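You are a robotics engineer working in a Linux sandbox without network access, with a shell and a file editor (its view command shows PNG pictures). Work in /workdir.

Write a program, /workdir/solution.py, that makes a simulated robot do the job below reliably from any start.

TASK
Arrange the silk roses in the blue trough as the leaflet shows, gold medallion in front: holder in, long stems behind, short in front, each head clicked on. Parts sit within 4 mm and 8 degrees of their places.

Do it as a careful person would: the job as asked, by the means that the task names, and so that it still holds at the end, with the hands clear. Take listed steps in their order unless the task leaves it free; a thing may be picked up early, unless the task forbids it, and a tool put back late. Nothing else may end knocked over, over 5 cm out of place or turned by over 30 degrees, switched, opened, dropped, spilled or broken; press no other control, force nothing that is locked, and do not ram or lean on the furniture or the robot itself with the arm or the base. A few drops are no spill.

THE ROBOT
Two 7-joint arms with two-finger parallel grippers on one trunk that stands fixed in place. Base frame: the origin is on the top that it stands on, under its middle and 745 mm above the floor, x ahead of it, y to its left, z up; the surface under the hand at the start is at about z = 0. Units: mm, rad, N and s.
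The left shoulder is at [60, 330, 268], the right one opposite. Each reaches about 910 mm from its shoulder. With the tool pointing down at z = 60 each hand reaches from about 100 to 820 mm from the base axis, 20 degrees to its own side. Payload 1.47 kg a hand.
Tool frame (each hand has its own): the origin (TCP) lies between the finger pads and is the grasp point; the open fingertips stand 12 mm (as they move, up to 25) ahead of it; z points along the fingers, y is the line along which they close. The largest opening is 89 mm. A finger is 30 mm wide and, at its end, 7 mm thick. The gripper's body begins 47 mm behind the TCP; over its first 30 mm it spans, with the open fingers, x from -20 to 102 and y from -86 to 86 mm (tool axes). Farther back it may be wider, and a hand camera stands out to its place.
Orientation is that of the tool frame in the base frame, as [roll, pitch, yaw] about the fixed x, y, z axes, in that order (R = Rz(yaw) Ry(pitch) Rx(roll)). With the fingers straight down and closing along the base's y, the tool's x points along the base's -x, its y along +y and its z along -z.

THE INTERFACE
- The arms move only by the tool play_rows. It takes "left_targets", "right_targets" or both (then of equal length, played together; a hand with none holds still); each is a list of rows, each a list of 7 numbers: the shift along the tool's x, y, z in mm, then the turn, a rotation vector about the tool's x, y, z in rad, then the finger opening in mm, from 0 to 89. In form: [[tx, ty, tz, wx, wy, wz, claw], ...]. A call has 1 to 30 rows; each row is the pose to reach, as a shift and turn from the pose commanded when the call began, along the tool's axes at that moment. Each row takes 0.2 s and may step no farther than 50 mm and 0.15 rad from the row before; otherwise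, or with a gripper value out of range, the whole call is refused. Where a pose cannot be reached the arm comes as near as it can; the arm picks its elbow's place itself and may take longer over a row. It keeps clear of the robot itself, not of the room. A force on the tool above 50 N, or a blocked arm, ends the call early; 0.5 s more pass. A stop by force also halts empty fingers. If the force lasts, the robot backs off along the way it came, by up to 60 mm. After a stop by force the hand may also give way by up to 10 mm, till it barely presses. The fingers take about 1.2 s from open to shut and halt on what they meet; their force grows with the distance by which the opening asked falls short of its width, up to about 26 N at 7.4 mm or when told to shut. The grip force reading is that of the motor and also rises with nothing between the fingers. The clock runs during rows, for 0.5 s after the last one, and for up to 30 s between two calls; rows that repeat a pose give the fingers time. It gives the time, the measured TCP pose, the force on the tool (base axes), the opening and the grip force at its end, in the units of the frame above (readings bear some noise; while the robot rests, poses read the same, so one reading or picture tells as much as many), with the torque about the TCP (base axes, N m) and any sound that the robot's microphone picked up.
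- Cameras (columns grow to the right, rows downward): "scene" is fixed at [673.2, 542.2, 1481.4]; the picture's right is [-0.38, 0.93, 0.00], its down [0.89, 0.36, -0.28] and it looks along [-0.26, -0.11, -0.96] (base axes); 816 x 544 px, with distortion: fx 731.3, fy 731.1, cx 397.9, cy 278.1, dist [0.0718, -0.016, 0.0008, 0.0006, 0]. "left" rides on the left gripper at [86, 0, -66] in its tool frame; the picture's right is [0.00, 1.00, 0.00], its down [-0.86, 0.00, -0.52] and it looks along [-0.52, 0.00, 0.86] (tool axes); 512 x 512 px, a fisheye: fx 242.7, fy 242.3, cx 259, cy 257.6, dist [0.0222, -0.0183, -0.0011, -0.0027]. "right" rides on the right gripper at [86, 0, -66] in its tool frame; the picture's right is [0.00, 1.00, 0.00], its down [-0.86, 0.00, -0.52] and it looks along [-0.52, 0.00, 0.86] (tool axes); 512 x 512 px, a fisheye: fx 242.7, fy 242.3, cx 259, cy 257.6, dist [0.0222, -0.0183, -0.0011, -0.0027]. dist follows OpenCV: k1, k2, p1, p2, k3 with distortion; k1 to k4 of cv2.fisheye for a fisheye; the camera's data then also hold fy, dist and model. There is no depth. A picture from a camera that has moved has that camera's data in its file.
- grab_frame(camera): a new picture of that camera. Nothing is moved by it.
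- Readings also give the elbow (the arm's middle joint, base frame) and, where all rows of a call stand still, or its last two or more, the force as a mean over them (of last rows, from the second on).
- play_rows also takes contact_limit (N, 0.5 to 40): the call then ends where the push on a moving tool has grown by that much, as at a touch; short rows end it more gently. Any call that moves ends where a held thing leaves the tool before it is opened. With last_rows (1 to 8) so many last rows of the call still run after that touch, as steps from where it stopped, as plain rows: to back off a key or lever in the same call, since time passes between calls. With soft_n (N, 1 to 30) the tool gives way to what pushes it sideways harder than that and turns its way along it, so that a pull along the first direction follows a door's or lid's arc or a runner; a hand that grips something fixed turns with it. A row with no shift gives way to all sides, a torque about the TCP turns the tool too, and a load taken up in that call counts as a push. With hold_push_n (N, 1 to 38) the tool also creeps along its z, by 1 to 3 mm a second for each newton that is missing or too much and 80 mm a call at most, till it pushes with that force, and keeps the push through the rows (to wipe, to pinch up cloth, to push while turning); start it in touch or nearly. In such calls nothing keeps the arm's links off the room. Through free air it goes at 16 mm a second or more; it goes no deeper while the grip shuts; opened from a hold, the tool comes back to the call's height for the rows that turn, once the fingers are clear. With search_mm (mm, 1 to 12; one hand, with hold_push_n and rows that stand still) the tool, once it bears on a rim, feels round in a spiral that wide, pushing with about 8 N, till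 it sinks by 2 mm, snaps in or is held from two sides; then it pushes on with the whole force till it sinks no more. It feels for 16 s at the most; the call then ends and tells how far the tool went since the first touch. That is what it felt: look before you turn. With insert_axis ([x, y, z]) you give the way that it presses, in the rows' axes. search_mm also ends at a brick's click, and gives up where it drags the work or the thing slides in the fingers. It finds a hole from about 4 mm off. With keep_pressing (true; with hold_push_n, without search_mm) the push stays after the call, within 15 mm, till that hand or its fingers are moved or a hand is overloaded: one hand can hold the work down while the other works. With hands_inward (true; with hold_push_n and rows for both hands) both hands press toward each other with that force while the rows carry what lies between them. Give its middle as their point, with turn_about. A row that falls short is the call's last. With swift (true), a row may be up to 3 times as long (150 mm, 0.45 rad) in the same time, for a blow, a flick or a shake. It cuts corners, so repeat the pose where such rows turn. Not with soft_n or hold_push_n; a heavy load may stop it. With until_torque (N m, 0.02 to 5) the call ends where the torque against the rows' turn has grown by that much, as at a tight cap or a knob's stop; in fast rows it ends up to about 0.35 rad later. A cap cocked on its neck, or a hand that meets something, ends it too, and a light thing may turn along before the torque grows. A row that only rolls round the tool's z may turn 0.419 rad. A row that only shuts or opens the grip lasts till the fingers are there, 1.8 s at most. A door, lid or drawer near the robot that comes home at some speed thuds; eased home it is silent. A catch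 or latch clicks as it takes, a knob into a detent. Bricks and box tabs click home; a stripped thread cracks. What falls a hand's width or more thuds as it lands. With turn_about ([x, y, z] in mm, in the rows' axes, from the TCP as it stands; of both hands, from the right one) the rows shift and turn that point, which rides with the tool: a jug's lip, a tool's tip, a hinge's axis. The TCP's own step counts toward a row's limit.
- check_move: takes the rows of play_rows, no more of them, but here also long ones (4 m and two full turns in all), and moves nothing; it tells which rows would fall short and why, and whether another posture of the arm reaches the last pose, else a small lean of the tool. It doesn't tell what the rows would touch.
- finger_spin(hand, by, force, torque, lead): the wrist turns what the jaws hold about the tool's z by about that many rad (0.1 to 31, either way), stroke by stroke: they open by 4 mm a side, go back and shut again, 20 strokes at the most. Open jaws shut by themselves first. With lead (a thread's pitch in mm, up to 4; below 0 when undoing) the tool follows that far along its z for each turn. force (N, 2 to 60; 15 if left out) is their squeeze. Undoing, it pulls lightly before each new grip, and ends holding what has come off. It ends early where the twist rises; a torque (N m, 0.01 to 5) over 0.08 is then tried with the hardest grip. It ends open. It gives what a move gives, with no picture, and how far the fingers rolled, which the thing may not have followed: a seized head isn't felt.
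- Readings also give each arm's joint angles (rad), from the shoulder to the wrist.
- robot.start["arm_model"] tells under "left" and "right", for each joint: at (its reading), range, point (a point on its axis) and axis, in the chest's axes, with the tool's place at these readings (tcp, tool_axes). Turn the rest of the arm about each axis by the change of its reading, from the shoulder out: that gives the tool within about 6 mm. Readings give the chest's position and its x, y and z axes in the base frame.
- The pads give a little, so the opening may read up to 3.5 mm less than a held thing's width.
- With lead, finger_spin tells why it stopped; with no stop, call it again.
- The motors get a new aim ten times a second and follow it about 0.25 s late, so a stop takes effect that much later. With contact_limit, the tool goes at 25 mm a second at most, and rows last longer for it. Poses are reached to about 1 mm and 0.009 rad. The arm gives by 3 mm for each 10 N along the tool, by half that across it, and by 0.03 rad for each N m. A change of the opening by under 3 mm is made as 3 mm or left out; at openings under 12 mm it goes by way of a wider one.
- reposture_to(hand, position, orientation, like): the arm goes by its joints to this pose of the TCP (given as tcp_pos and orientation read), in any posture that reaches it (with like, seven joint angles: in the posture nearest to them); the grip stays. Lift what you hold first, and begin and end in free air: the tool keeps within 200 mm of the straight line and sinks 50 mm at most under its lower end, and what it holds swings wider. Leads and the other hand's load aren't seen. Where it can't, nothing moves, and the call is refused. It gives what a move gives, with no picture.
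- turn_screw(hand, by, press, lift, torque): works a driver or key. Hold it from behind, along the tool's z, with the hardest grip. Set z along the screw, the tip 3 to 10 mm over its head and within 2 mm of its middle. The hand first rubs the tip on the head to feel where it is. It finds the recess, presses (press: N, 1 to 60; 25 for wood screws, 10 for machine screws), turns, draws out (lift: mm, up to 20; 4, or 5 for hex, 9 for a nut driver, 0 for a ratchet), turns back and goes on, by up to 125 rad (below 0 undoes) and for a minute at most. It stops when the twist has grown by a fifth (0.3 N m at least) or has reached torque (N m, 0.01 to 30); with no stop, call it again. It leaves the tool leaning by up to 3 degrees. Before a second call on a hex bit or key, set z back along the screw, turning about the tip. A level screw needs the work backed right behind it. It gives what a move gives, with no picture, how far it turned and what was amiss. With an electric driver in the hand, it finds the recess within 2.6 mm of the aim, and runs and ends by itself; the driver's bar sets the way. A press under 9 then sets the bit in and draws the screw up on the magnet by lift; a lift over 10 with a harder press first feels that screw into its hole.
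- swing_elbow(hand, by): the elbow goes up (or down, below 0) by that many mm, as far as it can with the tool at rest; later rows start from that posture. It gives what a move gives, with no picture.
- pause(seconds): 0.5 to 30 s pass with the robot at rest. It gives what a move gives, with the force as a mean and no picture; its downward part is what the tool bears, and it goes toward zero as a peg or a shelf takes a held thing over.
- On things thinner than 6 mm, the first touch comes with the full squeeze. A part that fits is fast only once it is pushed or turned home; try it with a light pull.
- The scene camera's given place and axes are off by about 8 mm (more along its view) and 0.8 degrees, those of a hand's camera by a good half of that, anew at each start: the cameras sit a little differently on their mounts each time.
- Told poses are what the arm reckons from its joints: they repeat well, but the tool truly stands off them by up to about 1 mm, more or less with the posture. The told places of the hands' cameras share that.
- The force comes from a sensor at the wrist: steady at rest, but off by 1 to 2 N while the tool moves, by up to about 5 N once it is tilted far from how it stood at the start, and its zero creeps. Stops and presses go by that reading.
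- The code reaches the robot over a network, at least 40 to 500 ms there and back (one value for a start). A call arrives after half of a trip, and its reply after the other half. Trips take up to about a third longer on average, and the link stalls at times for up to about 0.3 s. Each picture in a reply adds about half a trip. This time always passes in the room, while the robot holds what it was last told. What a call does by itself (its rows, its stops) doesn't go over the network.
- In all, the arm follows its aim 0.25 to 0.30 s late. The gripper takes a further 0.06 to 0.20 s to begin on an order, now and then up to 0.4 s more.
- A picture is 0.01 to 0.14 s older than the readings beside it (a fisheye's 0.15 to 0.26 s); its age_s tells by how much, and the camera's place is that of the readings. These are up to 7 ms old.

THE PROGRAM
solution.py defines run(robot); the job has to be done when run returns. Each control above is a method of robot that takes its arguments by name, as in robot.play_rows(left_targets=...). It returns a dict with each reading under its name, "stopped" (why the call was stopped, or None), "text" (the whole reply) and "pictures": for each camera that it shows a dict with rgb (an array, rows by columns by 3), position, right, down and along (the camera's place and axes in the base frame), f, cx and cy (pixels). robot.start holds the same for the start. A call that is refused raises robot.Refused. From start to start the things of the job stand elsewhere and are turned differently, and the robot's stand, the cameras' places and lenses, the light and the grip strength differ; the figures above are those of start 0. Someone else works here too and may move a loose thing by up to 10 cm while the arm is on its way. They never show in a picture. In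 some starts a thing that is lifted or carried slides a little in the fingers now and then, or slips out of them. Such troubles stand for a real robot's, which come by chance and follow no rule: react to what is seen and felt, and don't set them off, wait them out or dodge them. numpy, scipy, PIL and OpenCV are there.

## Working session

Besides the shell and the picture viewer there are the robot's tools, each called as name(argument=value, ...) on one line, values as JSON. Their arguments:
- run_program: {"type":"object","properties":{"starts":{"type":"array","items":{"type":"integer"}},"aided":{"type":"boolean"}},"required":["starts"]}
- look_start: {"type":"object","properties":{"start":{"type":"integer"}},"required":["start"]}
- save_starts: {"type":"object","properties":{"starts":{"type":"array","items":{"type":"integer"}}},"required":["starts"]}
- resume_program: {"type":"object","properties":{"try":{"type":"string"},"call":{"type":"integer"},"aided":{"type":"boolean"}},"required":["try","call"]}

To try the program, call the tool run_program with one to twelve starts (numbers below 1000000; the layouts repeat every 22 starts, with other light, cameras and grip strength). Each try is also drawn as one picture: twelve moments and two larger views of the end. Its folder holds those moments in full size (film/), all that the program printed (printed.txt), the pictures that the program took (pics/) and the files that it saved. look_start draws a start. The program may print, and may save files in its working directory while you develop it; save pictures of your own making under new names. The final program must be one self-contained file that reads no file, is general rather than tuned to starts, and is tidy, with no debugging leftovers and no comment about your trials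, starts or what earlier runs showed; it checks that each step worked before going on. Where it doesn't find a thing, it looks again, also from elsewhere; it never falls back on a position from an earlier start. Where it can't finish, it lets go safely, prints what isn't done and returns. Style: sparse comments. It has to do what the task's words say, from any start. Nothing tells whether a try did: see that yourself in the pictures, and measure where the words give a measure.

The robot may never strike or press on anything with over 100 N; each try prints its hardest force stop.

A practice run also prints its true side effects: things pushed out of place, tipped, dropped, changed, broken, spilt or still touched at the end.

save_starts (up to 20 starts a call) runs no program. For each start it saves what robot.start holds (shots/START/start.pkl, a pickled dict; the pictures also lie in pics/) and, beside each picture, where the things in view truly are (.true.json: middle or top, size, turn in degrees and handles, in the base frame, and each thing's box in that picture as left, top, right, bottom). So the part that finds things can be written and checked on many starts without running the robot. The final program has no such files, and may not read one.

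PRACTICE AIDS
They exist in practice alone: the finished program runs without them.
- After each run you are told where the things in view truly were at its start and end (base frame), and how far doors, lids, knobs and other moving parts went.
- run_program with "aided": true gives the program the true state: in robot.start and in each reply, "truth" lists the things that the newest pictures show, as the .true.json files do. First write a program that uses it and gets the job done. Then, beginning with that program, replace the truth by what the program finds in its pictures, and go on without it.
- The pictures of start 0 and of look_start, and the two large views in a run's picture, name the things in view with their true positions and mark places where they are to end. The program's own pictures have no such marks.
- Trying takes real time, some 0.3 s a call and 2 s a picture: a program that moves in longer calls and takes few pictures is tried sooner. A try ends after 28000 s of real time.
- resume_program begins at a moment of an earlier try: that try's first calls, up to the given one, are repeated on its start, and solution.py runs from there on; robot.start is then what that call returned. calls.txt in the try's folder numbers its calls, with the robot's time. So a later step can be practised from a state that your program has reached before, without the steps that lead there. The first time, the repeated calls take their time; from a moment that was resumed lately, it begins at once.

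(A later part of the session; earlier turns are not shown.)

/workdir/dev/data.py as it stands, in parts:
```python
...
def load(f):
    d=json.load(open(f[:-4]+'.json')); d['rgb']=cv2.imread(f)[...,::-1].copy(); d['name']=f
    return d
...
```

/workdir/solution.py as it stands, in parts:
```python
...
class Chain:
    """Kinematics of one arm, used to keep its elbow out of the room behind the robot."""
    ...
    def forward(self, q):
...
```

```bash
cd /workdir; for r in 025_start120 040_start19 041_start11 044_start10 061_start1140 061_start458 063_start1008 064_start1008 073_start1006; do echo == $r; grep -n -B4 -A2 "leant" runs/$r/dbg.txt | cut -c1-330; done; grep -n "blocked" runs/*/dbg.txt runs/*/printed.txt | cut -c1-200 | head -40; grep -l "met something" runs/*/printed.txt
```

```text
== 025_start120
16-  51.4   fit refit_trough trough [256.51 327.14   0.  ] d [ 0.5  -0.19  0.  ] dyaw -0.1 share 0.98 err [-0.49 -0.86 -0.  ] yaw 0.1 tilt 0.0/0
17-  51.4 look 13 overlook<prepare [271.4 269.5 214.8] 1.83 88.7
18-  51.4   fit refit_trough trough [256.5  327.24   0.  ] d [ 0.49 -0.09  0.  ] dyaw 0.1 share 0.98 err [-0.5  -0.76  0.  ] yaw 0.2 tilt 0.0/0
19-  54.9 look 14 prepare<g [318.  343.7 214.7] 0.26 88.7
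20:  73.8   X [166.1 205.2 237.3] [ 0.1 -0.2 -0.1] ['the left upper arm leant on something, up to 8 N']
21:  75.1   X [159.3 205.  231.3] [ 0.1 -0.1 -0.2] ['the left upper arm leant on something, up to 20 N']
22-  75.1 TROUBLE a place is out of reach
23:  76.5   X [159.1 206.  275.2] [-0.3 -0.1 -0.4] ['the left upper arm leant on something, up to 19 N']
24-  88.8 look 15 survey<prepare [379.8 -40.5 275.5] -3.14 88.7
25-  90.6 look 16 survey<prepare [379.4  73.4 275. ] 3.14 88.7
--
39- 125.8 look 28 track<overlook [271.2 269.6 214.4] 1.84 88.7
40- 125.8   fit refit_trough trough [256.9 327.3   0. ] d [ 1.   -0.33  0.  ] dyaw -0.2 share 0.98 err [-0.1 -0.7 -0. ] yaw -0.0 tilt 0.0/0
41- 125.8 look 29 overlook<prepare [271.2 269.6 214.4] 1.84 88.7
42- 125.8   fit refit_trough trough [256.74 327.52   0.  ] d [ 0.83 -0.11  0.  ] dyaw -0.1 share 0.98 err [-0.26 -0.48 -0.  ] yaw 0.1 tilt 0.0/0
43: 146.4   X [160.1 206.3 232.6] [ 0.2 -0.1 -0.1] ['the left upper arm leant on something, up to 14 N']
44- 146.4 TROUBLE a place is out of reach
45: 147.8   X [159.2 206.  275.2] [-0.2 -0.1 -0.4] ['the left upper arm leant on something, up to 13 N']
46- 161.3 look 30 survey<prepare [360.3 -39.6 274.9] 3.14 88.7
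47- 163.2 look 31 survey<prepare [359.9  95.8 274.8] 3.14 88.7
--
60- 203.6 look 42 track<overlook [271.1 270.3 215.1] 1.84 88.7
61- 203.6   fit refit_trough trough [256.54 327.85   0.  ] d [0.97 0.1  0.  ] dyaw -0.2 share 0.98 err [-0.46 -0.15  0.  ] yaw 0.2 tilt 0.0/0
62- 203.6 look 43 overlook<prepare [271.1 270.3 215.1] 1.84 88.7
63- 203.6   fit refit_trough trough [256.43 327.95   0.  ] d [0.87 0.2  0.  ] dyaw -0.1 share 0.99 err [-0.57 -0.05  0.  ] yaw 0.3 tilt 0.0/0
64: 222.6   X [159.8 206.  232.4] [ 0.1  0.  -0.2] ['the left upper arm leant on something, up to 17 N']
65- 222.6 TROUBLE a place is out of reach
66: 223.9   X [159.2 205.9 275.8] [ 0.3 -0.5 -0.3] ['the left upper arm leant on something, up to 16 N']
67- 238.8 look 44 survey<prepare [399.5 -40.8 274.8] 3.14 88.7
68- 240.5 look 45 survey<prepare [399.7  73.1 275.2] -3.14 88.7
--
82- 274.4 look 57 track<overlook [271.6 269.7 214.8] 1.83 88.7
83- 274.4   fit refit_trough trough [256.64 327.04   0.  ] d [ 0.66 -0.49  0.  ] dyaw -0.1 share 0.98 err [-0.36 -0.96 -0.  ] yaw -0.1 tilt 0.0/0
84- 274.4 look 58 overlook<prepare [271.6 269.7 214.8] 1.83 88.7
85- 274.4   fit refit_trough trough [256.54 327.23   0.  ] d [ 0.56 -0.29  0.  ] dyaw 0.0 share 0.98 err [-0.46 -0.77 -0.  ] yaw -0.0 tilt 0.0/0
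86: 292.3   X [165.2 205.3 237.6] [ 0.1 -0.2 -0.6] ['the left upper arm leant on something, up to 4 N']
87: 293.6   X [158.7 205.8 231.3] [-0.2  0.  -0.2] ['the left upper arm leant on something, up to 16 N']
88- 293.6 TROUBLE a place is out of reach
89: 295.1   X [158.1 205.9 275.4] [ 0.   0.  -0.1] ['the left upper arm leant on something, up to 16 N']
90- 307.6 look 59 run_<run [256.2 327.2 339.6] 1.57 88.7
== 040_start19
69- 173.4 aim [320.77 194.02  86.86]
70- 177.8   X [321.6 194.3 163. ] [-0.2  0.3  0.6] ["stopped in row 7 (left hand): the force on the tool changed by as much as was asked; the commanded pose now lies on the row's line, as far along as the tool got"]
71- 180.1 peck True
72- 180.1 put_stem 
73: 183.4   X [346.  111.5 224.7] [-0.3 -0.1 -0.1] ['the left upper arm leant on something, up to 5 N']
74- 183.4 look 34 check_stem<plant [346.  111.5 224.7] 1.86 23.6
75- 196.9 look 35 check_stem<plant [346.5 110.4 225.1] 1.86 23.6
--
110- 273.6 aim [316.64 127.53  86.48]
111- 278.1   X [317.3 127.1 163.3] [0.  0.  0.7] ["stopped in row 7 (left hand): the force on the tool changed by as much as was asked; the commanded pose now lies on the row's line, as far along as the tool got"]
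112- 280.3 peck True
113- 280.3 put_stem 
114: 282.8   X [343.2  44.  224. ] [-0.3  0.1 -0.7] ['the left upper arm leant on something, up to 11 N']
115- 282.8 look 45 check_stem<plant [343.2  44.  224. ] 1.87 23.6
116: 284.5   X [318.  125.9 225.3] [-0.4 -0.1 -0.3] ['the left upper arm leant on something, up to 4 N']
117: 294.4   X [343.5  44.8 224.1] [-0.7  0.  -0.6] ['the left upper arm leant on something, up to 6 N']
118- 294.4 look 46 check_stem<plant [343.5  44.8 224.1] 1.86 23.6
119- 300.5 look 47 pick_stem<plant [444.4   5.1 230.4] -2.39 23.6
== 041_start11
151- 547.1 take long [-92.01  -0.    46.67] gap 8.0
152- 551.6 lift [ 0.7  0.1 -0.1]
153- 555.0 look 63 stand_up<g [409.6 257.1 251. ] -1.09 8.0
154- 555.0   fit stand_up long [419.79 237.43 150.01] d [ 0.5  -0.97  0.01] dyaw -0.0 share 0.05 err [-0.52  1.02  0.01] yaw -168.7 tilt 0.6/0
155: 561.4   X [324.1 272.6 251.6] [-0.7  1.4  1.6] ['the left forearm leant on something, up to 93 N', 'stopped in row 6 (left hand): the arm was blocked (forearm on something outside); the commanded pose is now the measured one']
156- 561.4 TROUBLE the hand touched something
157: 563.9   X [325.2 273.7 267.1] [-0.7  1.7  0.7] ['the left forearm leant on something, up to 85 N', 'stopped in row 3 (left hand): the arm was blocked (forearm on something outside); the commanded pose is now the measured one']
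158: 566.0   X [326.7 273.8 293.1] [-0.3  1.8  1.2] ['the left forearm leant on something, up to 85 N', 'stopped in row 2 (left hand): the arm was blocked (forearm on something outside); the commanded pose is now the measured one']
159- 583.8   X [418.7 238.7  45.6] [0.1 0.6 0.1] ["stopped in row 18 (left hand): the force on the tool changed by as much as was asked; the commanded pose now lies on the row's line, as far along as the tool go"]
160- 590.2 lower long [375.88 319.64  -2.4 ] lean 74.1
--
187- 759.1 take long [-92.24  -0.    47.23] gap 8.0
188- 763.6 lift [ 0.4  0.5 -0.2]
189- 766.9 look 75 stand_up<g [408.9 256.3 251. ] -1.06 8.0
190- 766.9   fit stand_up long [419.63 237.33 149.58] d [ 0.27 -0.48  0.  ] dyaw -0.0 share 0.07 err [-0.66  0.72 -0.43] yaw -170.3 tilt 0.4/0
191: 772.8   X [343.8 268.5 251.8] [-1.1  1.7  1. ] ['the left forearm leant on something, up to 93 N', 'stopped in row 5 (left hand): the arm was blocked (forearm on something outside); the commanded pose is now the measured one']
192- 772.8 TROUBLE the hand touched something
193- 791.0   X [419.5 238.2  45.4] [ 0.2  0.4 -0.1] ["stopped in row 18 (left hand): the force on the tool changed by as much as was asked; the commanded pose now lies on the row's line, as far along as the tool go"]
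--
222- 966.0 take long [-92.38   0.    47.3 ] gap 8.0
223- 970.5 lift [ 0.4  0.3 -0.4]
224- 973.8 look 88 stand_up<g [409.5 257.4 251.9] -1.08 8.0
225- 973.8   fit stand_up long [420.4  238.02 150.43] d [ 0.22 -0.4   0.  ] dyaw -0.0 share 0.08 err [-1.01  1.46  0.42] yaw -173.4 tilt 0.5/0
226: 980.6   X [342.1 270.1 252.3] [-1.5  1.9  1. ] ['the left forearm leant on something, up to 94 N', 'stopped in row 5 (left hand): the arm was blocked (forearm on something outside); the commanded pose is now the measured one']
227- 980.6 TROUBLE the hand touched something
228-1000.5   X [419.5 238.5  45.4] [0.5 0.7 0. ] ["stopped in row 18 (left hand): the force on the tool changed by as much as was asked; the commanded pose now lies on the row's line, as far along as the tool go"]
== 044_start10
275-1110.0 look 104 check_stem<recheck [269.8 174.1 224.6] 1.84 23.6
276-1116.8 look 105 check_stem<recheck [235.  302.5 224.6] 1.83 23.6
277-1116.8 TROUBLE a place is out of reach
278-1122.8 look 106 check_stem<recheck [235.4 302.3 224. ] 1.83 23.6
279:1136.0   X [212.9 385.6 136. ] [ 1.1  1.1 -0.5] ['the left upper arm leant on something, up to 17 N']
280:1139.5   X [212.2 386.1 225.4] [ 1.1  1.  -0.5] ['the left upper arm leant on something, up to 7 N']
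281:1140.6   X [199.9 403.3 224.6] [ 1.2  1.1 -0.2] ['left hand out of reach, approached as far as the arm can: row 1 (row 1: joint 6, 7 at its end (1 is at the shoulder); short by 7.0 mm and 0.0 rad)', 'the left upper arm leant on something, up to 4 N']
282-1140.6 look 107 check_stem<recheck [199.9 403.3 224.6] -0.96 23.6
283-1142.3   X [200.3 401.8 227.6] [ 1.3  1.4 -0.4] ['left hand out of reach, approached as far as the arm can: row 1 (row 1: joint 6, 7 at its end (1 is at the shoulder); short by 18.0 mm and 0.0 rad)']
== 061_start1140
113- 279.7 aim [321.53 234.69  80.53]
114- 283.5   X [322.6 237.5 163.3] [ 0.  -0.1  1.3] ["stopped in row 7 (left hand): the force on the tool changed by as much as was asked; the commanded pose now lies on the row's line, as far along as the tool got"]
115- 285.9 peck True
116- 285.9 put_stem 
117: 288.7   X [352.8 153.1 223.7] [-0.2  0.2 -0.1] ['the left upper arm leant on something, up to 5 N']
118- 288.7 look 46 check_stem<plant [352.8 153.1 223.7] 1.92 23.5
119- 294.8 look 47 pick_stem<plant [456.4 121.3 230.2] -2.33 23.5
== 061_start458
100- 300.2 aim [321.75 233.26  87.  ]
101- 305.0   X [322.3 234.4 163.2] [-0.2  0.1  0.9] ["stopped in row 7 (left hand): the force on the tool changed by as much as was asked; the commanded pose now lies on the row's line, as far along as the tool got"]
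102- 308.0 peck True
103- 308.0 put_stem 
104: 311.2   X [352.7 152.4 224.2] [-0.3 -0.1 -0.5] ['the left upper arm leant on something, up to 4 N']
105- 311.2 look 44 check_stem<plant [352.7 152.4 224.2] 1.91 23.8
106- 318.0 look 45 pick_stem<plant [456.8 119.3 229.9] -2.34 23.8
== 063_start1008
107- 273.2 aim [321.93 233.84  87.29]
108- 278.0   X [322.2 235.1 163. ] [0.1 0.5 1.1] ["stopped in row 8 (left hand): the force on the tool changed by as much as was asked; the commanded pose now lies on the row's line, as far along as the tool got"]
109- 280.5 peck True
110- 280.5 put_stem 
111: 283.4   X [352.5 153.1 224.6] [0.  0.1 0. ] ['the left upper arm leant on something, up to 5 N']
112- 283.4 look 45 check_stem<plant [352.5 153.1 224.6] 1.92 23.7
113- 289.6 look 46 pick_stem<plant [457.  120.6 229.7] -2.33 23.7
== 064_start1008
112- 295.6 aim [322.44 233.31  81.96]
113- 299.7   X [322.2 234.  163.1] [0.  0.3 1. ] ["stopped in row 8 (left hand): the force on the tool changed by as much as was asked; the commanded pose now lies on the row's line, as far along as the tool got"]
114- 302.1 peck True
115- 302.1 put_stem 
116: 305.2   X [353.5 152.8 225. ] [ 0.1  0.2 -0.2] ['the left upper arm leant on something, up to 4 N']
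117- 305.2 look 45 check_stem<plant [353.5 152.8 225. ] 1.92 23.7
118- 311.4 look 46 pick_stem<plant [456.7 121.1 230.6] -2.35 23.7
== 073_start1006
292-1122.6 peck True
293-1122.6 put_stem 
294-1136.9 stand_up 
295-1138.2 look 95 check_stem<plant [328.4 291.2 225.4] 1.57 23.6
296:1148.9   X [475.1 282.8 470.5] [ 1.1 -0.7 -0.6] ['the left upper arm leant on something, up to 53 N', 'stopped (left hand): the arm was blocked (upper arm on something outside); the commanded pose is now the measured one']
297-1148.9 TROUBLE the arm met something on its way
298:1151.3   X [475.7 282.3 469.8] [ 1.1 -0.7 -0.6] ['the left upper arm leant on something, up to 42 N']
299:1155.2   X [409.9 331.8 327.9] [ 0.1 -0.2 -0.3] ['the left upper arm leant on something, up to 42 N']
300-1164.7 look 96 survey<take_stock [321.7 -25.8 275.5] -3.14 88.8
301-1167.9 look 97 survey<take_stock [381.3  87.3 275.3] -3.14 88.8
runs/041_start11/dbg.txt:155: 561.4   X [324.1 272.6 251.6] [-0.7  1.4  1.6] ['the left forearm leant on something, up to 93 N', 'stopped in row 6 (left hand): the arm was blocked (forearm on somethin
runs/041_start11/dbg.txt:157: 563.9   X [325.2 273.7 267.1] [-0.7  1.7  0.7] ['the left forearm leant on something, up to 85 N', 'stopped in row 3 (left hand): the arm was blocked (forearm on somethin
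runs/041_start11/dbg.txt:158: 566.0   X [326.7 273.8 293.1] [-0.3  1.8  1.2] ['the left forearm leant on something, up to 85 N', 'stopped in row 2 (left hand): the arm was blocked (forearm on somethin
runs/041_start11/dbg.txt:191: 772.8   X [343.8 268.5 251.8] [-1.1  1.7  1. ] ['the left forearm leant on something, up to 93 N', 'stopped in row 5 (left hand): the arm was blocked (forearm on somethin
runs/041_start11/dbg.txt:226: 980.6   X [342.1 270.1 252.3] [-1.5  1.9  1. ] ['the left forearm leant on something, up to 94 N', 'stopped in row 5 (left hand): the arm was blocked (forearm on somethin
runs/073_start1006/dbg.txt:296:1148.9   X [475.1 282.8 470.5] [ 1.1 -0.7 -0.6] ['the left upper arm leant on something, up to 53 N', 'stopped (left hand): the arm was blocked (upper arm on something o
runs/014_start10/printed.txt:1:  X 25.2 ['the left upper arm leant on something, up to 81 N', 'hardest press of base, trunk or arm so far: 81 N', 'stops so far: 1', 'stopped in row 12 (left hand): the
runs/014_start10/printed.txt:69:  X 122.0 ['the left forearm leant on something, up to 35 N', 'hardest press of base, trunk or arm so far: 81 N', 'stops so far: 2', 'stopped in row 3 (left hand): the 
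runs/014_start10/printed.txt:70:  X 124.2 ['the left forearm leant on something, up to 45 N', 'hardest press of base, trunk or arm so far: 81 N', 'stops so far: 3', 'stopped in row 3 (left hand): the 
runs/027_start148/printed.txt
runs/028_start124/printed.txt
runs/036_start323/printed.txt
runs/040_start19/printed.txt
runs/040_start42/printed.txt
runs/067_start674/printed.txt
runs/073_start1006/printed.txt
```

```bash
cd /workdir; head -5 runs/073_start1006/calls.txt; grep -n " 11[3-5][0-9]\.[0-9]" runs/073_start1006/calls.txt | cut -c1-400 | head -30; cat runs/067_start674/printed.txt; ls runs/067_start674
```

```text
1 1.0 s play_rows
2 4.4 s play_rows
3 5.8 s play_rows
4 7.4 s play_rows
5 9.2 s reposture_to
506:506 1133.3 s reposture_to
507:507 1136.9 s reposture_to
508:508 1138.2 s play_rows
509:509 1138.7 s grab_frame
510:510 1140.6 s play_rows
511:511 1142.0 s play_rows
512:512 1144.5 s reposture_to
513:513 1148.9 s reposture_to
514:514 1151.3 s play_rows
515:515 1155.2 s reposture_to
long stem: the stem doesn't go into its hole
long stem: the hand touched something
long stem: the stem doesn't go into its hole
letting go: the arm met something on its way
calls.txt
film
film.png
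pics
printed.txt
solution.py
```

```bash
cd /workdir; cat dev/lean.py; python - <<'E'
import json,numpy as np,pickle,glob,sys
sys.path.insert(0,'dev')
import solution as S
print(glob.glob('shots/*')[:60])
for run,idx in (('061_start1140',46),('061_start458',44),('063_start1008',45),('064_start1008',45),('040_start19',34),('040_start19',45),('044_start10',107),('073_start1006',95)):
    L=json.load(open(f'runs/{run}/log.json'))
    st=int(run.split('start')[1])
    f=glob.glob(f'shots/{st%22}/start.pkl')
    s=pickle.load(open(f[0],'rb'))
    ch=S.Chain(s,'left')
    q=np.array(L[idx]['q']); p,R,pts,ax=ch.forward(q)
    b=[t for t in L[idx]['truth'] if 'board' in t['name']]
    print(run,q.round(2),p.round(),'elbow',pts[2].round(),pts[3].round(), b and (b[0]['centre'],b[0]['yaw']))
E
```

```text
import json,sys
for run in sys.argv[1:]:
    L=json.load(open(f'/workdir/runs/{run}/log.json')); last=None
    for l in L:
        s=[(t['name'][:5],[int(x) for x in t['centre']],t['tilt']) for t in l['truth'] if ('silk' in t['name'] or 'rose stem' in t['name']) and t['tilt']>0 and 85<t['centre'][2]<190]
        if s and s!=last: print(run,l['t'],l['tag'][:10],len(l['placed']),s); last=s
['shots/1096', 'shots/1194', 'shots/3', 'shots/1188', 'shots/1039', 'shots/1140', 'shots/1155', 'shots/1192', 'shots/1147', 'shots/1128', 'shots/1009', 'shots/1169', 'shots/64', 'shots/1156', 'shots/1142', 'shots/1095', 'shots/1121', 'shots/1073', 'shots/1040', 'shots/108', 'shots/1120', 'shots/1046', 'shots/1198', 'shots/1083', 'shots/1085', 'shots/1183', 'shots/1078', 'shots/1030', 'shots/1076', 'shots/1151', 'shots/1050', 'shots/1019', 'shots/8', 'shots/1087', 'shots/42', 'shots/1024', 'shots/5', 'shots/1138', 'shots/1173', 'shots/17', 'shots/1070', 'shots/1126', 'shots/1068', 'shots/1131', 'shots/1029',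 'shots/1181', 'shots/1057', 'shots/1061', 'shots/1022', 'shots/1107', 'shots/1063', 'shots/1187', 'shots/1064', 'shots/1175', 'shots/1124', 'shots/1020', 'shots/1109', 'shots/21', 'shots/1144', 'shots/1048']
061_start1140 [ 2.53 -0.26 -1.8   1.96  2.86 -1.14 -0.38] [353. 153. 224.] elbow [123. 374. 551.] [162. 338. 548.] ([396.0, 300.0, 16.0], 90.0)
061_start458 [ 2.55 -0.26 -1.81  1.96  2.86 -1.14 -0.38] [353. 152. 224.] elbow [123. 372. 551.] [161. 337. 548.] ([396.0, 300.0, 16.0], 90.0)
063_start1008 [ 2.52 -0.26 -1.79  1.96  2.86 -1.14 -0.37] [352. 153. 225.] elbow [121. 374. 551.] [160. 338. 548.] ([396.0, 300.0, 16.0], 90.0)
064_start1008 [ 2.52 -0.26 -1.79  1.96  2.86 -1.14 -0.37] [354. 153. 225.] elbow [122. 374. 551.] [161. 339. 548.] ([396.0, 300.0, 16.0], 90.0)
040_start19 [ 2.69 -0.44 -1.72  1.91  2.68 -1.2  -0.15] [346. 112. 225.] elbow [171. 384. 534.] [200. 340. 530.] ([394.0, 188.0, 16.0], 87.0)
040_start19 [ 3.04 -0.6  -1.83  1.73  2.54 -1.3   0.07] [344.  44. 224.] elbow [224. 346. 510.] [240. 297. 503.] ([394.0, 188.0, 16.0], 87.0)
044_start10 [ 1.32 -1.31 -0.7   2.7   2.46 -1.65 -3.06] [200. 403. 224.] elbow [-11. 604. 343.] [ 25. 603. 382.] ([321.0, 307.0, 16.0], 92.0)
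073_start1006 [ 1.03 -0.22 -0.77  2.22  2.97 -1.09 -1.21] [329. 292. 226.] elbow [ 27. 385. 554.] [ 77. 372. 562.] ([345.0, 312.0, 16.0], 90.0)
```

View /workdir/runs/073_start1006/film.png

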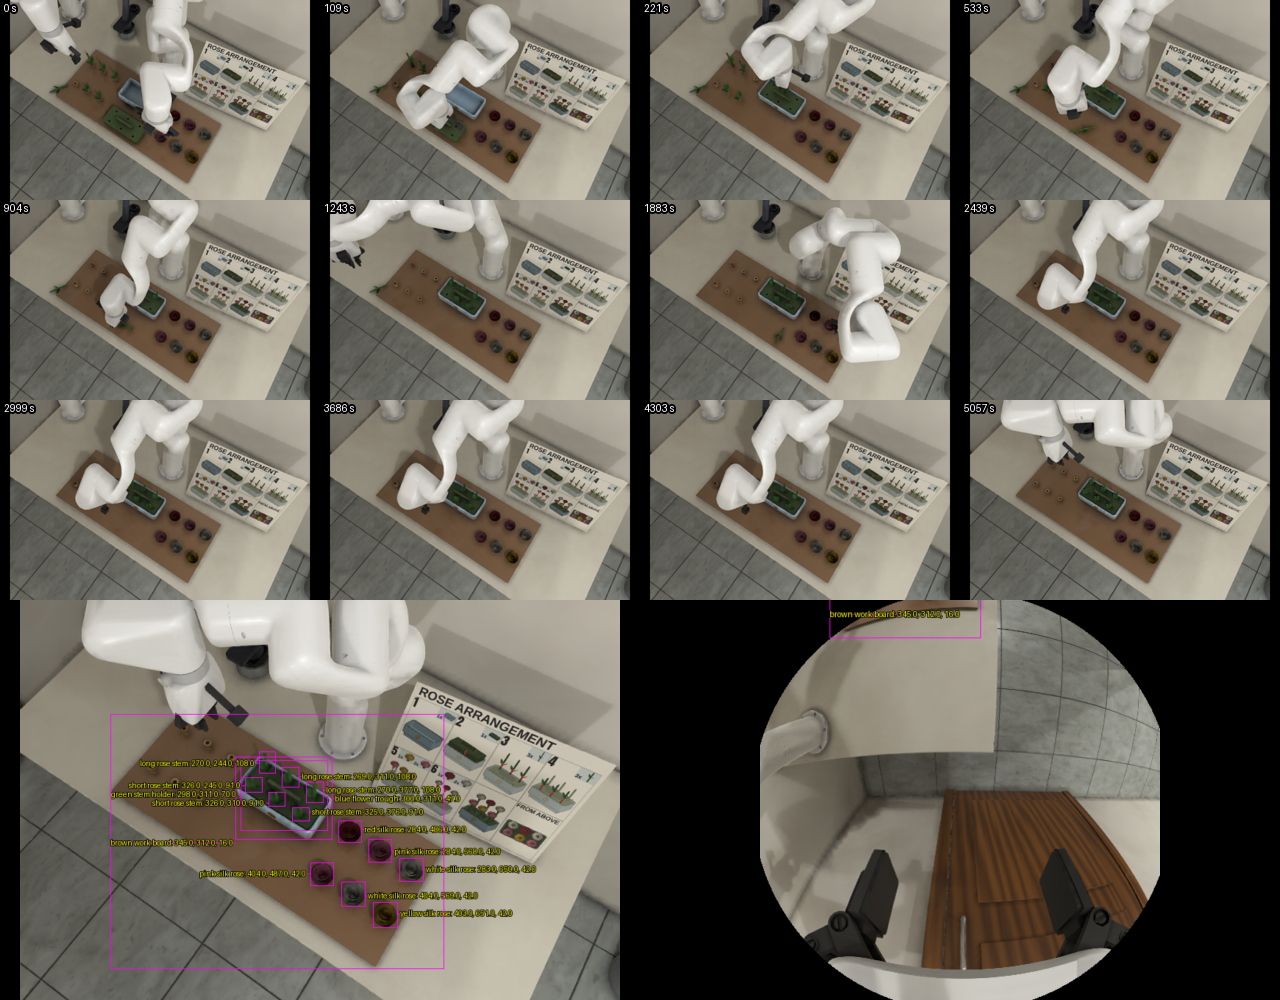

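```bash
cd /workdir; cat runs/073_start1006/printed.txt | uniq -c | head -70; tail -40 runs/073_start1006/dbg.txt | cut -c1-260; tail -3 runs/073_start1006/calls.txt
```

```text
      1 long stem: it slipped out of the fingers (long)
      2 short stem: it slipped out of the fingers (short)
      1 short stem: the arm met something on its way
      4 short stem: the stem doesn't go into its hole
      1 short stem: there is no room for the hand at the hole
      1 short stem: the stem doesn't go into its hole
4820.8 study_fallen short [442.89 383.84  19.79] -12 lean 83 share 0.90 err [-2.11  0.84  1.79] yaw 0.6 tilt 83.3/84
4853.8   X [478.3 376.8  33.5] [-0.6 -0.9 -0.1] ["stopped in row 17 (left hand): the force on the tool changed by as much as was asked; the commanded pose now lies on the row's line, as far along as the tool go"]
4855.8 take short [-82.28   0.    19.54] gap 7.6
4860.9 lift [-0.3 -0.9 -0.9]
4860.9 grip_fallen tool z [-0. -0. -1.] held z [ 0.99  0.   -0.12] q [-0.08 -0.2  -0.03  2.03 -0.    1.31 -0.31]
4876.2   X [466.2 289.3  33.5] [-0.5 -0.6 -0.3] ["stopped in row 12 (left hand): the force on the tool changed by as much as was asked; the commanded pose now lies on the row's line, as far along as the tool go"]
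4883.3 lay_down short [440.1  314.32  18.  ] -45
4894.1 look 212 inspect<study_fallen [439.7 313.8 118.4] -0.28 16.4
4908.2 look 213 inspect<study_fallen [439.9 314.9 118.4] 1.82 16.4
4924.6 look 214 inspect<study_fallen [439.7 314.7 118.4] -2.36 16.4
4924.6   fit best_fit short [406.03 347.59  14.35] d [ 0.3  -0.33  0.05] dyaw -0.2 share 0.86 err [-1.62  0.74  2.3 ] yaw 178.9 tilt 82.7/84
4924.6 study_fallen short [439.38 315.74  20.3 ] -44 lean 83 share 0.86 err [-1.62  0.74  2.3 ] yaw 178.9 tilt 82.7/84
4951.2   X [473.1 283.8  36.3] [-0.8 -0.7  0.7] ["stopped in row 17 (left hand): the force on the tool changed by as much as was asked; the commanded pose now lies on the row's line, as far along as the tool go"]
4953.1 take short [44.77 -0.   83.93] gap 8.0
4958.2 lift [-0.6 -0.6 -0.3]
4958.2 grip_fallen tool z [-0.54  0.52 -0.66] held z [-0.56 -0.   -0.83] q [ 0.38  0.41 -0.07  1.37 -0.36  2.12  2.63]
4962.5 look 215 track<approach [338.  245.9 294.5] 0.06 8.0
4962.5   fit refit_trough trough [301.65 311.23   0.  ] d [ 1.72 -0.29  0.  ] dyaw 0.6 share 0.98 err [ 1.65  0.23 -0.  ] yaw 0.8 tilt 0.0/0
4962.5 spot_hole [329.44 243.79  80.  ]
4964.5 look 216 gauge<g [338.7 244.1 294.7] 0.06 8.0
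4964.5   fit sight short [319.69 244.1  195.11] d [-8.84  0.17 -5.01] dyaw -2.1 share 0.84 err [-6.81  0.9  -6.4 ] yaw 176.1 tilt 1.2/2
4964.5 sight held [40.29 -0.67 93.04]
4964.5 gauge held [43.81 -0.62 80.82] err [2.95 1.39 1.73] yaw 178.2 tilt 1.2/2
4970.2 look 217 put_stem<g [339.6 242.1 198.9] 0.07 8.0
4970.2 spot_hole [329.84 244.41  80.  ]
4975.8 aim [329.02 244.29  87.23]
4978.1   X [340.  242.8 169.6] [-0.5 -0.4 -0.4] ["stopped in row 7 (left hand): the force on the tool changed by as much as was asked; the commanded pose now lies on the row's line, as far along as the tool got"]
4983.6 aim [329.91 244.88  83.23]
4988.2   X [341.1 242.7 136.5] [-0.6  0.1  1. ] ["stopped in row 8 (left hand): the force on the tool changed by as much as was asked; the commanded pose now lies on the row's line, as far along as the tool got"]
4991.2 peck True
4991.2 put_stem 
5004.9 stand_up 
5006.5 look 218 check_stem<plant [328.1 158.9 224. ] 1.57 23.6
5018.0 look 219 check_stem<recheck [272.2 225.2 225.2] 1.58 23.6
5024.8 look 220 check_stem<recheck [272.9 291.4 224.5] 1.58 23.6
5032.1 look 221 check_stem<recheck [271.8 160.6 225. ] 1.58 23.6
5038.7 look 222 check_stem<recheck [327.9 225.5 224.9] 1.57 23.6
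5045.7 look 223 check_stem<recheck [328.5 291.8 224.6] 1.57 23.6
5053.2 look 224 check_stem<recheck [327.7 159.3 224.5] 1.57 23.6
5056.1 look 225 run_<run [327.8 159.9 330.5] 1.57 23.6
2643 5053.7 s grab_frame
2644 5056.1 s play_rows
2645 5056.5 s grab_frame
```

```bash
cd /workdir; python - <<'E'
import pickle,numpy as np
s=pickle.load(open('shots/16/start.pkl','rb'))
m=s['arm_model']['left']
for k in m: print(k,np.round(m[k],3).tolist())
print(s['chest position'], s['left_elbow'], s['left_joint angles'])
import solution as S
ch=S.Chain(s,'left'); print(ch.forward(np.array(s['left_joint angles']))[2].round())
E
cat runs/074_start1006/printed.txt | uniq -c
```

```text
at [-1.186, -0.256, -0.052, 1.904, -0.015, 1.493, 1.904]
range [[-3.054, 3.054], [-2.025, 2.059], [-3.054, 3.054], [-0.052, 3.159], [-3.054, 3.054], [-1.658, 3.107], [-3.054, 3.054]]
point [[60.0, 330.0, 0.0], [60.0, 330.0, 0.0], [32.1, 261.2, 283.5], [48.6, 309.2, 296.8], [161.9, 637.7, 347.7], [161.9, 637.7, 347.7], [186.8, 709.6, 250.8]]
axis [[0.0, 0.0, -1.0], [-0.927, 0.375, 0.0], [0.095, 0.235, -0.967], [-0.945, 0.328, -0.013], [-0.328, -0.942, 0.077], [-0.944, 0.329, 0.002], [0.001, -0.002, 1.0]]
      1 long stem: it slipped out of the fingers (long)
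      2 short stem: it slipped out of the fingers (short)Traceback (most recent call last):
  File "<stdin>", line 4, in <module>
    return _wrapfunc(a, 'round', decimals=decimals, out=out)
    return _wrapit(obj, method, *args, **kwds)
    result = getattr(arr, method)(*args, **kwds)
numpy._core._exceptions._UFuncOutputCastingError: Cannot cast ufunc 'multiply' output from dtype('float64') to dtype('bool') with casting rule 'same_kind'
```

```bash
cd /workdir; cat dev/drop.py; echo -----; cat dev/only.py; echo -----; cat dev/hdrop.py; echo ----; tail -28 runs/073_start1006/solution.py
```

```text
_put_stem = Job.put_stem
def put_stem_(s, hole, turn=0):
    if not hasattr(s, 'rng'):
        s.rng = np.random.default_rng(int(abs(s.robot.start['left_tcp_pos'][0] * 1000 + s.robot.start['right_tcp_pos'][1] * 10)))
        s.drops = list(s.rng.choice(list(STEMS), 3, replace=False))
    if hole in s.drops and s.arm.R[2, 2] < -0.98:
        s.drops.remove(hole)
        f = s.rng.uniform(0, 0.9); z = s.arm.p[2]
        goal = at(s.place(hole), 200 + GRASP[s.held.kind])
        s.arm.move(s.arm.p + f * (goal - s.arm.p))
        note('DROP', hole, s.held.kind, 'f %.2f' % f, s.arm.p)
        s.arm.grip(13); s.arm.grip(0)
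    return _put_stem(s, hole, turn)
Job.put_stem = put_stem_
Job.crown = lambda s, hole: s.heads.__setitem__(hole, Thing('red', [0, 0, 0]))
Job.straighten = lambda s: None
_ts = Job.take_stock
def ts(s):
    _ts(s)
    note('TRUE', [(t['name'][:5], t['centre'], t['tilt']) for l in LOG[-6:] for t in l['truth'] if 'stem' in t['name'] and 'holder' not in t['name'] and (t['tilt'] > 5)][-2:])
Job.take_stock = ts
-----

for _h in (2, 4, 0): del STEMS[_h]
Job.crown_all = lambda s: None
HEADS_ = dict(HEADS)
-----

_lift = Job.lift
def lift_(s, z=CRUISE):
    if not hasattr(s, 'rng'):
        s.rng = np.random.default_rng(int(abs(s.robot.start['left_tcp_pos'][0] * 1000 + s.robot.start['right_tcp_pos'][1] * 10)))
        s.drops = list(s.rng.choice(6, 3, replace=False))
    n = len(s.heads)
    if s.held.kind in OUTSIDE and n in s.drops and s.arm.R[2, 2] < -0.98:
        s.drops.remove(n)
        f = s.rng.uniform(-0.7, 0.55)
        _lift(s, CRUISE + min(f, 0) * 270)
        if f > 0: s.arm.move(s.arm.p + f * (at(s.trough.p, CRUISE) - s.arm.p))
        note('DROP', s.held.kind, 'f %.2f' % f, s.arm.p)
        s.arm.grip(60); s.arm.grip(0)
        return s.rise()
    return _lift(s, z)
Job.lift = lift_
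_fh = fit_head
def fit_head(views, head):
    r = _fh(views, head)
    note('fit_head', r.kind, r.p, 'from', head.p, 'share %.2f' % r.share, 'bearing %.0f' % math.degrees(bearing(r.R[:, 2])), truth_of(r))
    return r
_ts = Job.take_stock
def ts(s):
    _ts(s)
    note('HEADS', [(t.kind, t.p[:2].round().tolist()) for t in s.loose if t.kind in OUTSIDE])
    note('TRUE', list({(t['name'][:3], tuple(t['centre']), t['tilt']) for l in LOG[-6:] for t in l['truth'] if 'silk' in t['name'] and t['centre'][2] not in (42, 150, 185)}))
Job.take_stock = ts
spy('reach_down', lambda s, r: '%s z %s q %s' % (r[0], r[1][:, 2], s.arm.q))
----
    try:
        _run(s)
    except Exception:
        note(traceback.format_exc()); print(traceback.format_exc())
    s.look()
Job.run = run_

_put_stem = Job.put_stem
def put_stem_(s, hole, turn=0):
    if not hasattr(s, 'rng'):
        s.rng = np.random.default_rng(int(abs(s.robot.start['left_tcp_pos'][0] * 1000 + s.robot.start['right_tcp_pos'][1] * 10)))
        s.drops = list(s.rng.choice(list(STEMS), 3, replace=False))
    if hole in s.drops and s.arm.R[2, 2] < -0.98:
        s.drops.remove(hole)
        f = s.rng.uniform(0, 0.9); z = s.arm.p[2]
        goal = at(s.place(hole), 200 + GRASP[s.held.kind])
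        s.arm.move(s.arm.p + f * (goal - s.arm.p))
        note('DROP', hole, s.held.kind, 'f %.2f' % f, s.arm.p)
        s.arm.grip(13); s.arm.grip(0)
    return _put_stem(s, hole, turn)
Job.put_stem = put_stem_
Job.crown = lambda s, hole: s.heads.__setitem__(hole, Thing('red', [0, 0, 0]))
Job.straighten = lambda s: None
_ts = Job.take_stock
def ts(s):
    _ts(s)
    note('TRUE', [(t['name'][:5], t['centre'], t['tilt']) for l in LOG[-6:] for t in l['truth'] if 'stem' in t['name'] and 'holder' not in t['name'] and (t['tilt'] > 5)][-2:])
Job.take_stock = ts
```

```bash
cd /workdir; grep -n " 28[5-9]\.[0-9] s" runs/061_start1140/calls.txt; cat > solution.py <<'E'
import cv2
def run(robot):
    s = robot.start
    print(s['text'][:1500])
    print(s['left_joint angles'], s['left_elbow'], s['left_tcp_pos'])
    r = robot.grab_frame(camera='scene')
    r = robot.grab_frame(camera='right')
E
```

```text
177:177 285.9 s play_rows
178:178 287.2 s play_rows
179:179 288.7 s play_rows
180:180 288.9 s grab_frame
```

resume_program(try="073_start1006", call=513, aided=true)

```text
start 1006: the program ran to its end; ended at 1149 s after 2 calls; force stops 0; side effects: none; picture: runs/075_start1006/film.png
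truly, at the start (base frame, mm): blue flower trough middle [300.0, 312.0, 47.0], turned 90.0 degrees; green stem holder middle [445.0, 312.0, 43.0], turned 90.0 degrees; long rose stem middle [276.0, -19.0, 73.0], turned -180.0 degrees; long rose stem middle [276.0, 56.0, 73.0], turned -180.0 degrees; long rose stem middle [275.0, 131.0, 73.0], turned -180.0 degrees; short rose stem middle [471.0, -80.0, 11.0], turned 58.0 degrees; short rose stem middle [406.0, 57.0, 56.0], turned -180.0 degrees; short rose stem middle [405.0, 132.0, 56.0], turned -180.0 degrees; white silk rose middle [404.0, 569.0, 42.0], turned 90.0 degrees; red silk rose middle [284.0, 486.0, 42.0], turned 90.0 degrees; white silk rose middle [283.0, 650.0, 42.0], turned 90.0 degrees; pink silk rose middle [404.0, 487.0, 42.0], turned 90.0 degrees; yellow silk rose middle [403.0, 651.0, 42.0], turned 90.0 degrees; pink silk rose middle [284.0, 568.0, 42.0], turned 90.0 degrees; brown work board middle [345.0, 312.0, 16.0], turned 90.0 degrees
truly, at the end (base frame, mm): blue flower trough middle [300.0, 312.0, 47.0], turned 90.0 degrees; green stem holder middle [299.0, 313.0, 70.0], turned 90.0 degrees; long rose stem middle [270.0, 380.0, 108.0], turned 89.0 degrees; long rose stem middle [272.0, 247.0, 108.0], turned -89.0 degrees; long rose stem middle [271.0, 313.0, 108.0], turned 89.0 degrees; short rose stem middle [471.0, -80.0, 11.0], turned 58.0 degrees; short rose stem middle [411.0, 179.0, 18.0], turned -116.0 degrees; short rose stem middle [327.0, 313.0, 91.0], turned 89.0 degrees; white silk rose middle [404.0, 569.0, 42.0], turned 90.0 degrees; red silk rose middle [284.0, 486.0, 42.0], turned 90.0 degrees; white silk rose middle [283.0, 650.0, 42.0], turned 90.0 degrees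; pink silk rose middle [404.0, 487.0, 42.0], turned 90.0 degrees; yellow silk rose middle [403.0, 651.0, 42.0], turned 90.0 degrees; pink silk rose middle [284.0, 568.0, 42.0], turned 90.0 degrees; brown work board middle [345.0, 312.0, 16.0], turned 90.0 degrees
time_s: 1147.9
left_tcp_pos: [409.4, 331.7, 327.2]
left_orientation: [3.14, 0.002, 1.574]
left_ft_force: [0.0, -0.5, -0.3]
left_moment: [0.09, 0.02, 0.01]
left_finger_gap: 16.0
left_gripper_force: 0.1
left_joint angles: [-0.01, -0.442, 0.003, 2.182, 0.003, 1.4, 1.566]
left_elbow: [-17.9, 328.8, 555.1]
right_tcp_pos: [480.0, -379.9, 379.7]
right_orientation: [-3.14, -0.005, 1.574]
right_ft_force: [0.0, 0.1, 0.0]
right_moment: [-0.03, 0.02, 0.02]
right_finger_gap: 88.8
right_gripper_force: 0.1
right_joint angles: [0.26, -0.183, -0.337, 1.791, -0.056, 1.525, -1.641]
right_elbow: [59.8, -348.1, 564.9]
chest position: [0.1, -0.1, 268.0]
chest axes: [[1.0, 0.0, 0.0], [0.0, 1.0, 0.0], [0.0, 0.0, 1.0]]
hardest press of base, trunk or arm so far: 93 N
stops so far: 1
[-0.01, -0.442, 0.003, 2.182, 0.003, 1.4, 1.566] [-17.9, 328.8, 555.1] [409.4, 331.7, 327.2]
```

resume_program(try="073_start1006", call=512, aided=true)

```text
start 1006: the program ran to its end; ended at 1144 s after 2 calls; force stops 0; side effects: none; picture: runs/076_start1006/film.png
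truly, at the start (base frame, mm): blue flower trough middle [300.0, 312.0, 47.0], turned 90.0 degrees; green stem holder middle [445.0, 312.0, 43.0], turned 90.0 degrees; long rose stem middle [276.0, -19.0, 73.0], turned -180.0 degrees; long rose stem middle [276.0, 56.0, 73.0], turned -180.0 degrees; long rose stem middle [275.0, 131.0, 73.0], turned -180.0 degrees; short rose stem middle [471.0, -80.0, 11.0], turned 58.0 degrees; short rose stem middle [406.0, 57.0, 56.0], turned -180.0 degrees; short rose stem middle [405.0, 132.0, 56.0], turned -180.0 degrees; white silk rose middle [404.0, 569.0, 42.0], turned 90.0 degrees; red silk rose middle [284.0, 486.0, 42.0], turned 90.0 degrees; white silk rose middle [283.0, 650.0, 42.0], turned 90.0 degrees; pink silk rose middle [404.0, 487.0, 42.0], turned 90.0 degrees; yellow silk rose middle [403.0, 651.0, 42.0], turned 90.0 degrees; pink silk rose middle [284.0, 568.0, 42.0], turned 90.0 degrees; brown work board middle [345.0, 312.0, 16.0], turned 90.0 degrees
truly, at the end (base frame, mm): blue flower trough middle [300.0, 312.0, 47.0], turned 90.0 degrees; green stem holder middle [299.0, 313.0, 70.0], turned 90.0 degrees; long rose stem middle [270.0, 380.0, 108.0], turned 89.0 degrees; long rose stem middle [272.0, 247.0, 108.0], turned -89.0 degrees; long rose stem middle [271.0, 313.0, 108.0], turned 89.0 degrees; short rose stem middle [471.0, -80.0, 11.0], turned 58.0 degrees; short rose stem middle [411.0, 179.0, 18.0], turned -116.0 degrees; short rose stem middle [327.0, 313.0, 91.0], turned 89.0 degrees; white silk rose middle [404.0, 569.0, 42.0], turned 90.0 degrees; red silk rose middle [284.0, 486.0, 42.0], turned 90.0 degrees; white silk rose middle [283.0, 650.0, 42.0], turned 90.0 degrees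; pink silk rose middle [404.0, 487.0, 42.0], turned 90.0 degrees; yellow silk rose middle [403.0, 651.0, 42.0], turned 90.0 degrees; pink silk rose middle [284.0, 568.0, 42.0], turned 90.0 degrees; brown work board middle [345.0, 312.0, 16.0], turned 90.0 degrees
time_s: 1142.6
left_tcp_pos: [410.1, 331.6, 328.6]
left_orientation: [3.14, 0.002, 1.576]
left_ft_force: [0.2, -0.2, -0.3]
left_moment: [0.05, 0.05, 0.0]
left_finger_gap: 16.0
left_gripper_force: 0.1
left_joint angles: [2.012, -0.227, -1.806, 1.667, 2.92, -1.424, -1.332]
left_elbow: [140.1, 378.8, 551.1]
right_tcp_pos: [480.0, -379.9, 379.8]
right_orientation: [-3.14, -0.005, 1.574]
right_ft_force: [0.0, 0.1, 0.3]
right_moment: [-0.03, 0.02, 0.02]
right_finger_gap: 88.8
right_gripper_force: 0.1
right_joint angles: [0.26, -0.183, -0.337, 1.791, -0.056, 1.525, -1.641]
right_elbow: [59.8, -348.1, 564.9]
chest position: [0.1, -0.1, 268.0]
chest axes: [[1.0, 0.0, 0.0], [0.0, 1.0, 0.0], [0.0, 0.0, 1.0]]
hardest press of base, trunk or arm so far: 93 N
stops so far: 1
[2.012, -0.227, -1.806, 1.667, 2.92, -1.424, -1.332] [140.1, 378.8, 551.1] [410.1, 331.6, 328.6]
```

```bash
cd /workdir; ls runs/075_start1006 runs/075_start1006/pics | head -30; sed -n 505,520p runs/075_start1006/calls.txt
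```

```text
runs/075_start1006:
calls.txt
film
film.png
pics
printed.txt
solution.py

runs/075_start1006/pics:
573_scene.json
573_scene.png
574_right.json
574_right.png
505 1125.5 s reposture_to
506 1131.3 s reposture_to
507 1134.9 s reposture_to
508 1136.3 s play_rows
509 1136.8 s grab_frame
510 1138.7 s play_rows
511 1140.1 s play_rows
512 1142.6 s reposture_to
513 1147.9 s reposture_to
514 1148.3 s grab_frame
515 1149.0 s grab_frame
```

```bash
cd /workdir; grep "  X " runs/073_start1006/dbg.txt | grep -v "changed by as much" | cut -c1-300 | head -20; python - <<'E'
a=[l.split() for l in open('runs/073_start1006/calls.txt')]
b=[l.split() for l in open('runs/075_start1006/calls.txt')]
last=0
for x,y in zip(a,b):
    d=float(x[1])-float(y[1])
    if abs(d-last)>0.25: print(x,y,round(d,1))
    last=d
E
```

```text
 267.3   X [275.6  98.1 283.8] [ 0.1  0.  -0.5] ['heard: thud']
 647.8   X [386.9 173.3 261.5] [-0.2  0.4 -0.2] ['heard: thud']
1148.9   X [475.1 282.8 470.5] [ 1.1 -0.7 -0.6] ['the left upper arm leant on something, up to 53 N', 'stopped (left hand): the arm was blocked (upper arm on something outside); the commanded pose is now the measured one']
1151.3   X [475.7 282.3 469.8] [ 1.1 -0.7 -0.6] ['the left upper arm leant on something, up to 42 N']
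1155.2   X [409.9 331.8 327.9] [ 0.1 -0.2 -0.3] ['the left upper arm leant on something, up to 42 N']
['54', '113.8', 's', 'reposture_to'] ['54', '113.0', 's', 'reposture_to'] 0.8
['111', '221.5', 's', 'play_rows'] ['111', '221.3', 's', 'play_rows'] 0.2
['117', '231.6', 's', 'play_rows'] ['117', '230.9', 's', 'play_rows'] 0.7
['121', '238.6', 's', 'play_rows'] ['121', '237.1', 's', 'play_rows'] 1.5
['123', '241.8', 's', 'play_rows'] ['123', '239.4', 's', 'play_rows'] 2.4
['144', '283.6', 's', 'reposture_to'] ['144', '282.0', 's', 'reposture_to'] 1.6
['146', '287.7', 's', 'reposture_to'] ['146', '286.9', 's', 'reposture_to'] 0.8
['165', '328.0', 's', 'reposture_to'] ['165', '326.7', 's', 'reposture_to'] 1.3
['175', '346.5', 's', 'play_rows'] ['175', '344.9', 's', 'play_rows'] 1.6
['180', '353.4', 's', 'play_rows'] ['180', '352.2', 's', 'play_rows'] 1.2
['195', '376.8', 's', 'play_rows'] ['195', '375.4', 's', 'play_rows'] 1.4
['212', '434.4', 's', 'reposture_to'] ['212', '432.0', 's', 'reposture_to'] 2.4
['244', '555.4', 's', 'play_rows'] ['244', '553.2', 's', 'play_rows'] 2.2
['245', '557.4', 's', 'play_rows'] ['245', '555.6', 's', 'play_rows'] 1.8
['263', '598.8', 's', 'reposture_to'] ['263', '597.5', 's', 'reposture_to'] 1.3
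['269', '612.8', 's', 'play_rows'] ['269', '611.1', 's', 'play_rows'] 1.7
['271', '616.1', 's', 'play_rows'] ['271', '614.1', 's', 'play_rows'] 2.0
['288', '647.8', 's', 'play_rows'] ['288', '646.1', 's', 'play_rows'] 1.7
['304', '676.1', 's', 'reposture_to'] ['304', '674.8', 's', 'reposture_to'] 1.3
['306', '683.5', 's', 'reposture_to'] ['306', '683.0', 's', 'reposture_to'] 0.5
['317', '706.4', 's', 'reposture_to'] ['317', '705.6', 's', 'reposture_to'] 0.8
['353', '777.2', 's', 'reposture_to'] ['353', '775.2', 's', 'reposture_to'] 2.0
['355', '782.0', 's', 'reposture_to'] ['355', '779.3', 's', 'reposture_to'] 2.7
['380', '864.0', 's', 'play_rows'] ['380', '861.4', 's', 'play_rows'] 2.6
['385', '877.2', 's', 'reposture_to'] ['385', '873.1', 's', 'reposture_to'] 4.1
['386', '879.2', 's', 'reposture_to'] ['386', '874.8', 's', 'reposture_to'] 4.4
['388', '883.7', 's', 'reposture_to'] ['388', '878.5', 's', 'reposture_to'] 5.2
['427', '1005.3', 's', 'play_rows'] ['427', '1000.6', 's', 'play_rows'] 4.7
['432', '1012.3', 's', 'play_rows'] ['432', '1008.2', 's', 'play_rows'] 4.1
['437', '1019.5', 's', 'play_rows'] ['437', '1016.0', 's', 'play_rows'] 3.5
['441', '1025.1', 's', 'play_rows'] ['441', '1022.2', 's', 'play_rows'] 2.9
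['446', '1032.1', 's', 'play_rows'] ['446', '1029.8', 's', 'play_rows'] 2.3
['451', '1039.1', 's', 'play_rows'] ['451', '1037.4', 's', 'play_rows'] 1.7
['456', '1046.3', 's', 'play_rows'] ['456', '1045.0', 's', 'play_rows'] 1.3
['461', '1053.4', 's', 'play_rows'] ['461', '1052.8', 's', 'play_rows'] 0.6
['500', '1117.0', 's', 'play_rows'] ['500', '1115.6', 's', 'play_rows'] 1.4
['501', '1119.6', 's', 'play_rows'] ['501', '1117.0', 's', 'play_rows'] 2.6
['506', '1133.3', 's', 'reposture_to'] ['506', '1131.3', 's', 'reposture_to'] 2.0
['513', '1148.9', 's', 'reposture_to'] ['513', '1147.9', 's', 'reposture_to'] 1.0
['514', '1151.3', 's', 'play_rows'] ['514', '1148.3', 's', 'grab_frame'] 3.0
['515', '1155.2', 's', 'reposture_to'] ['515', '1149.0', 's', 'grab_frame'] 6.2
```

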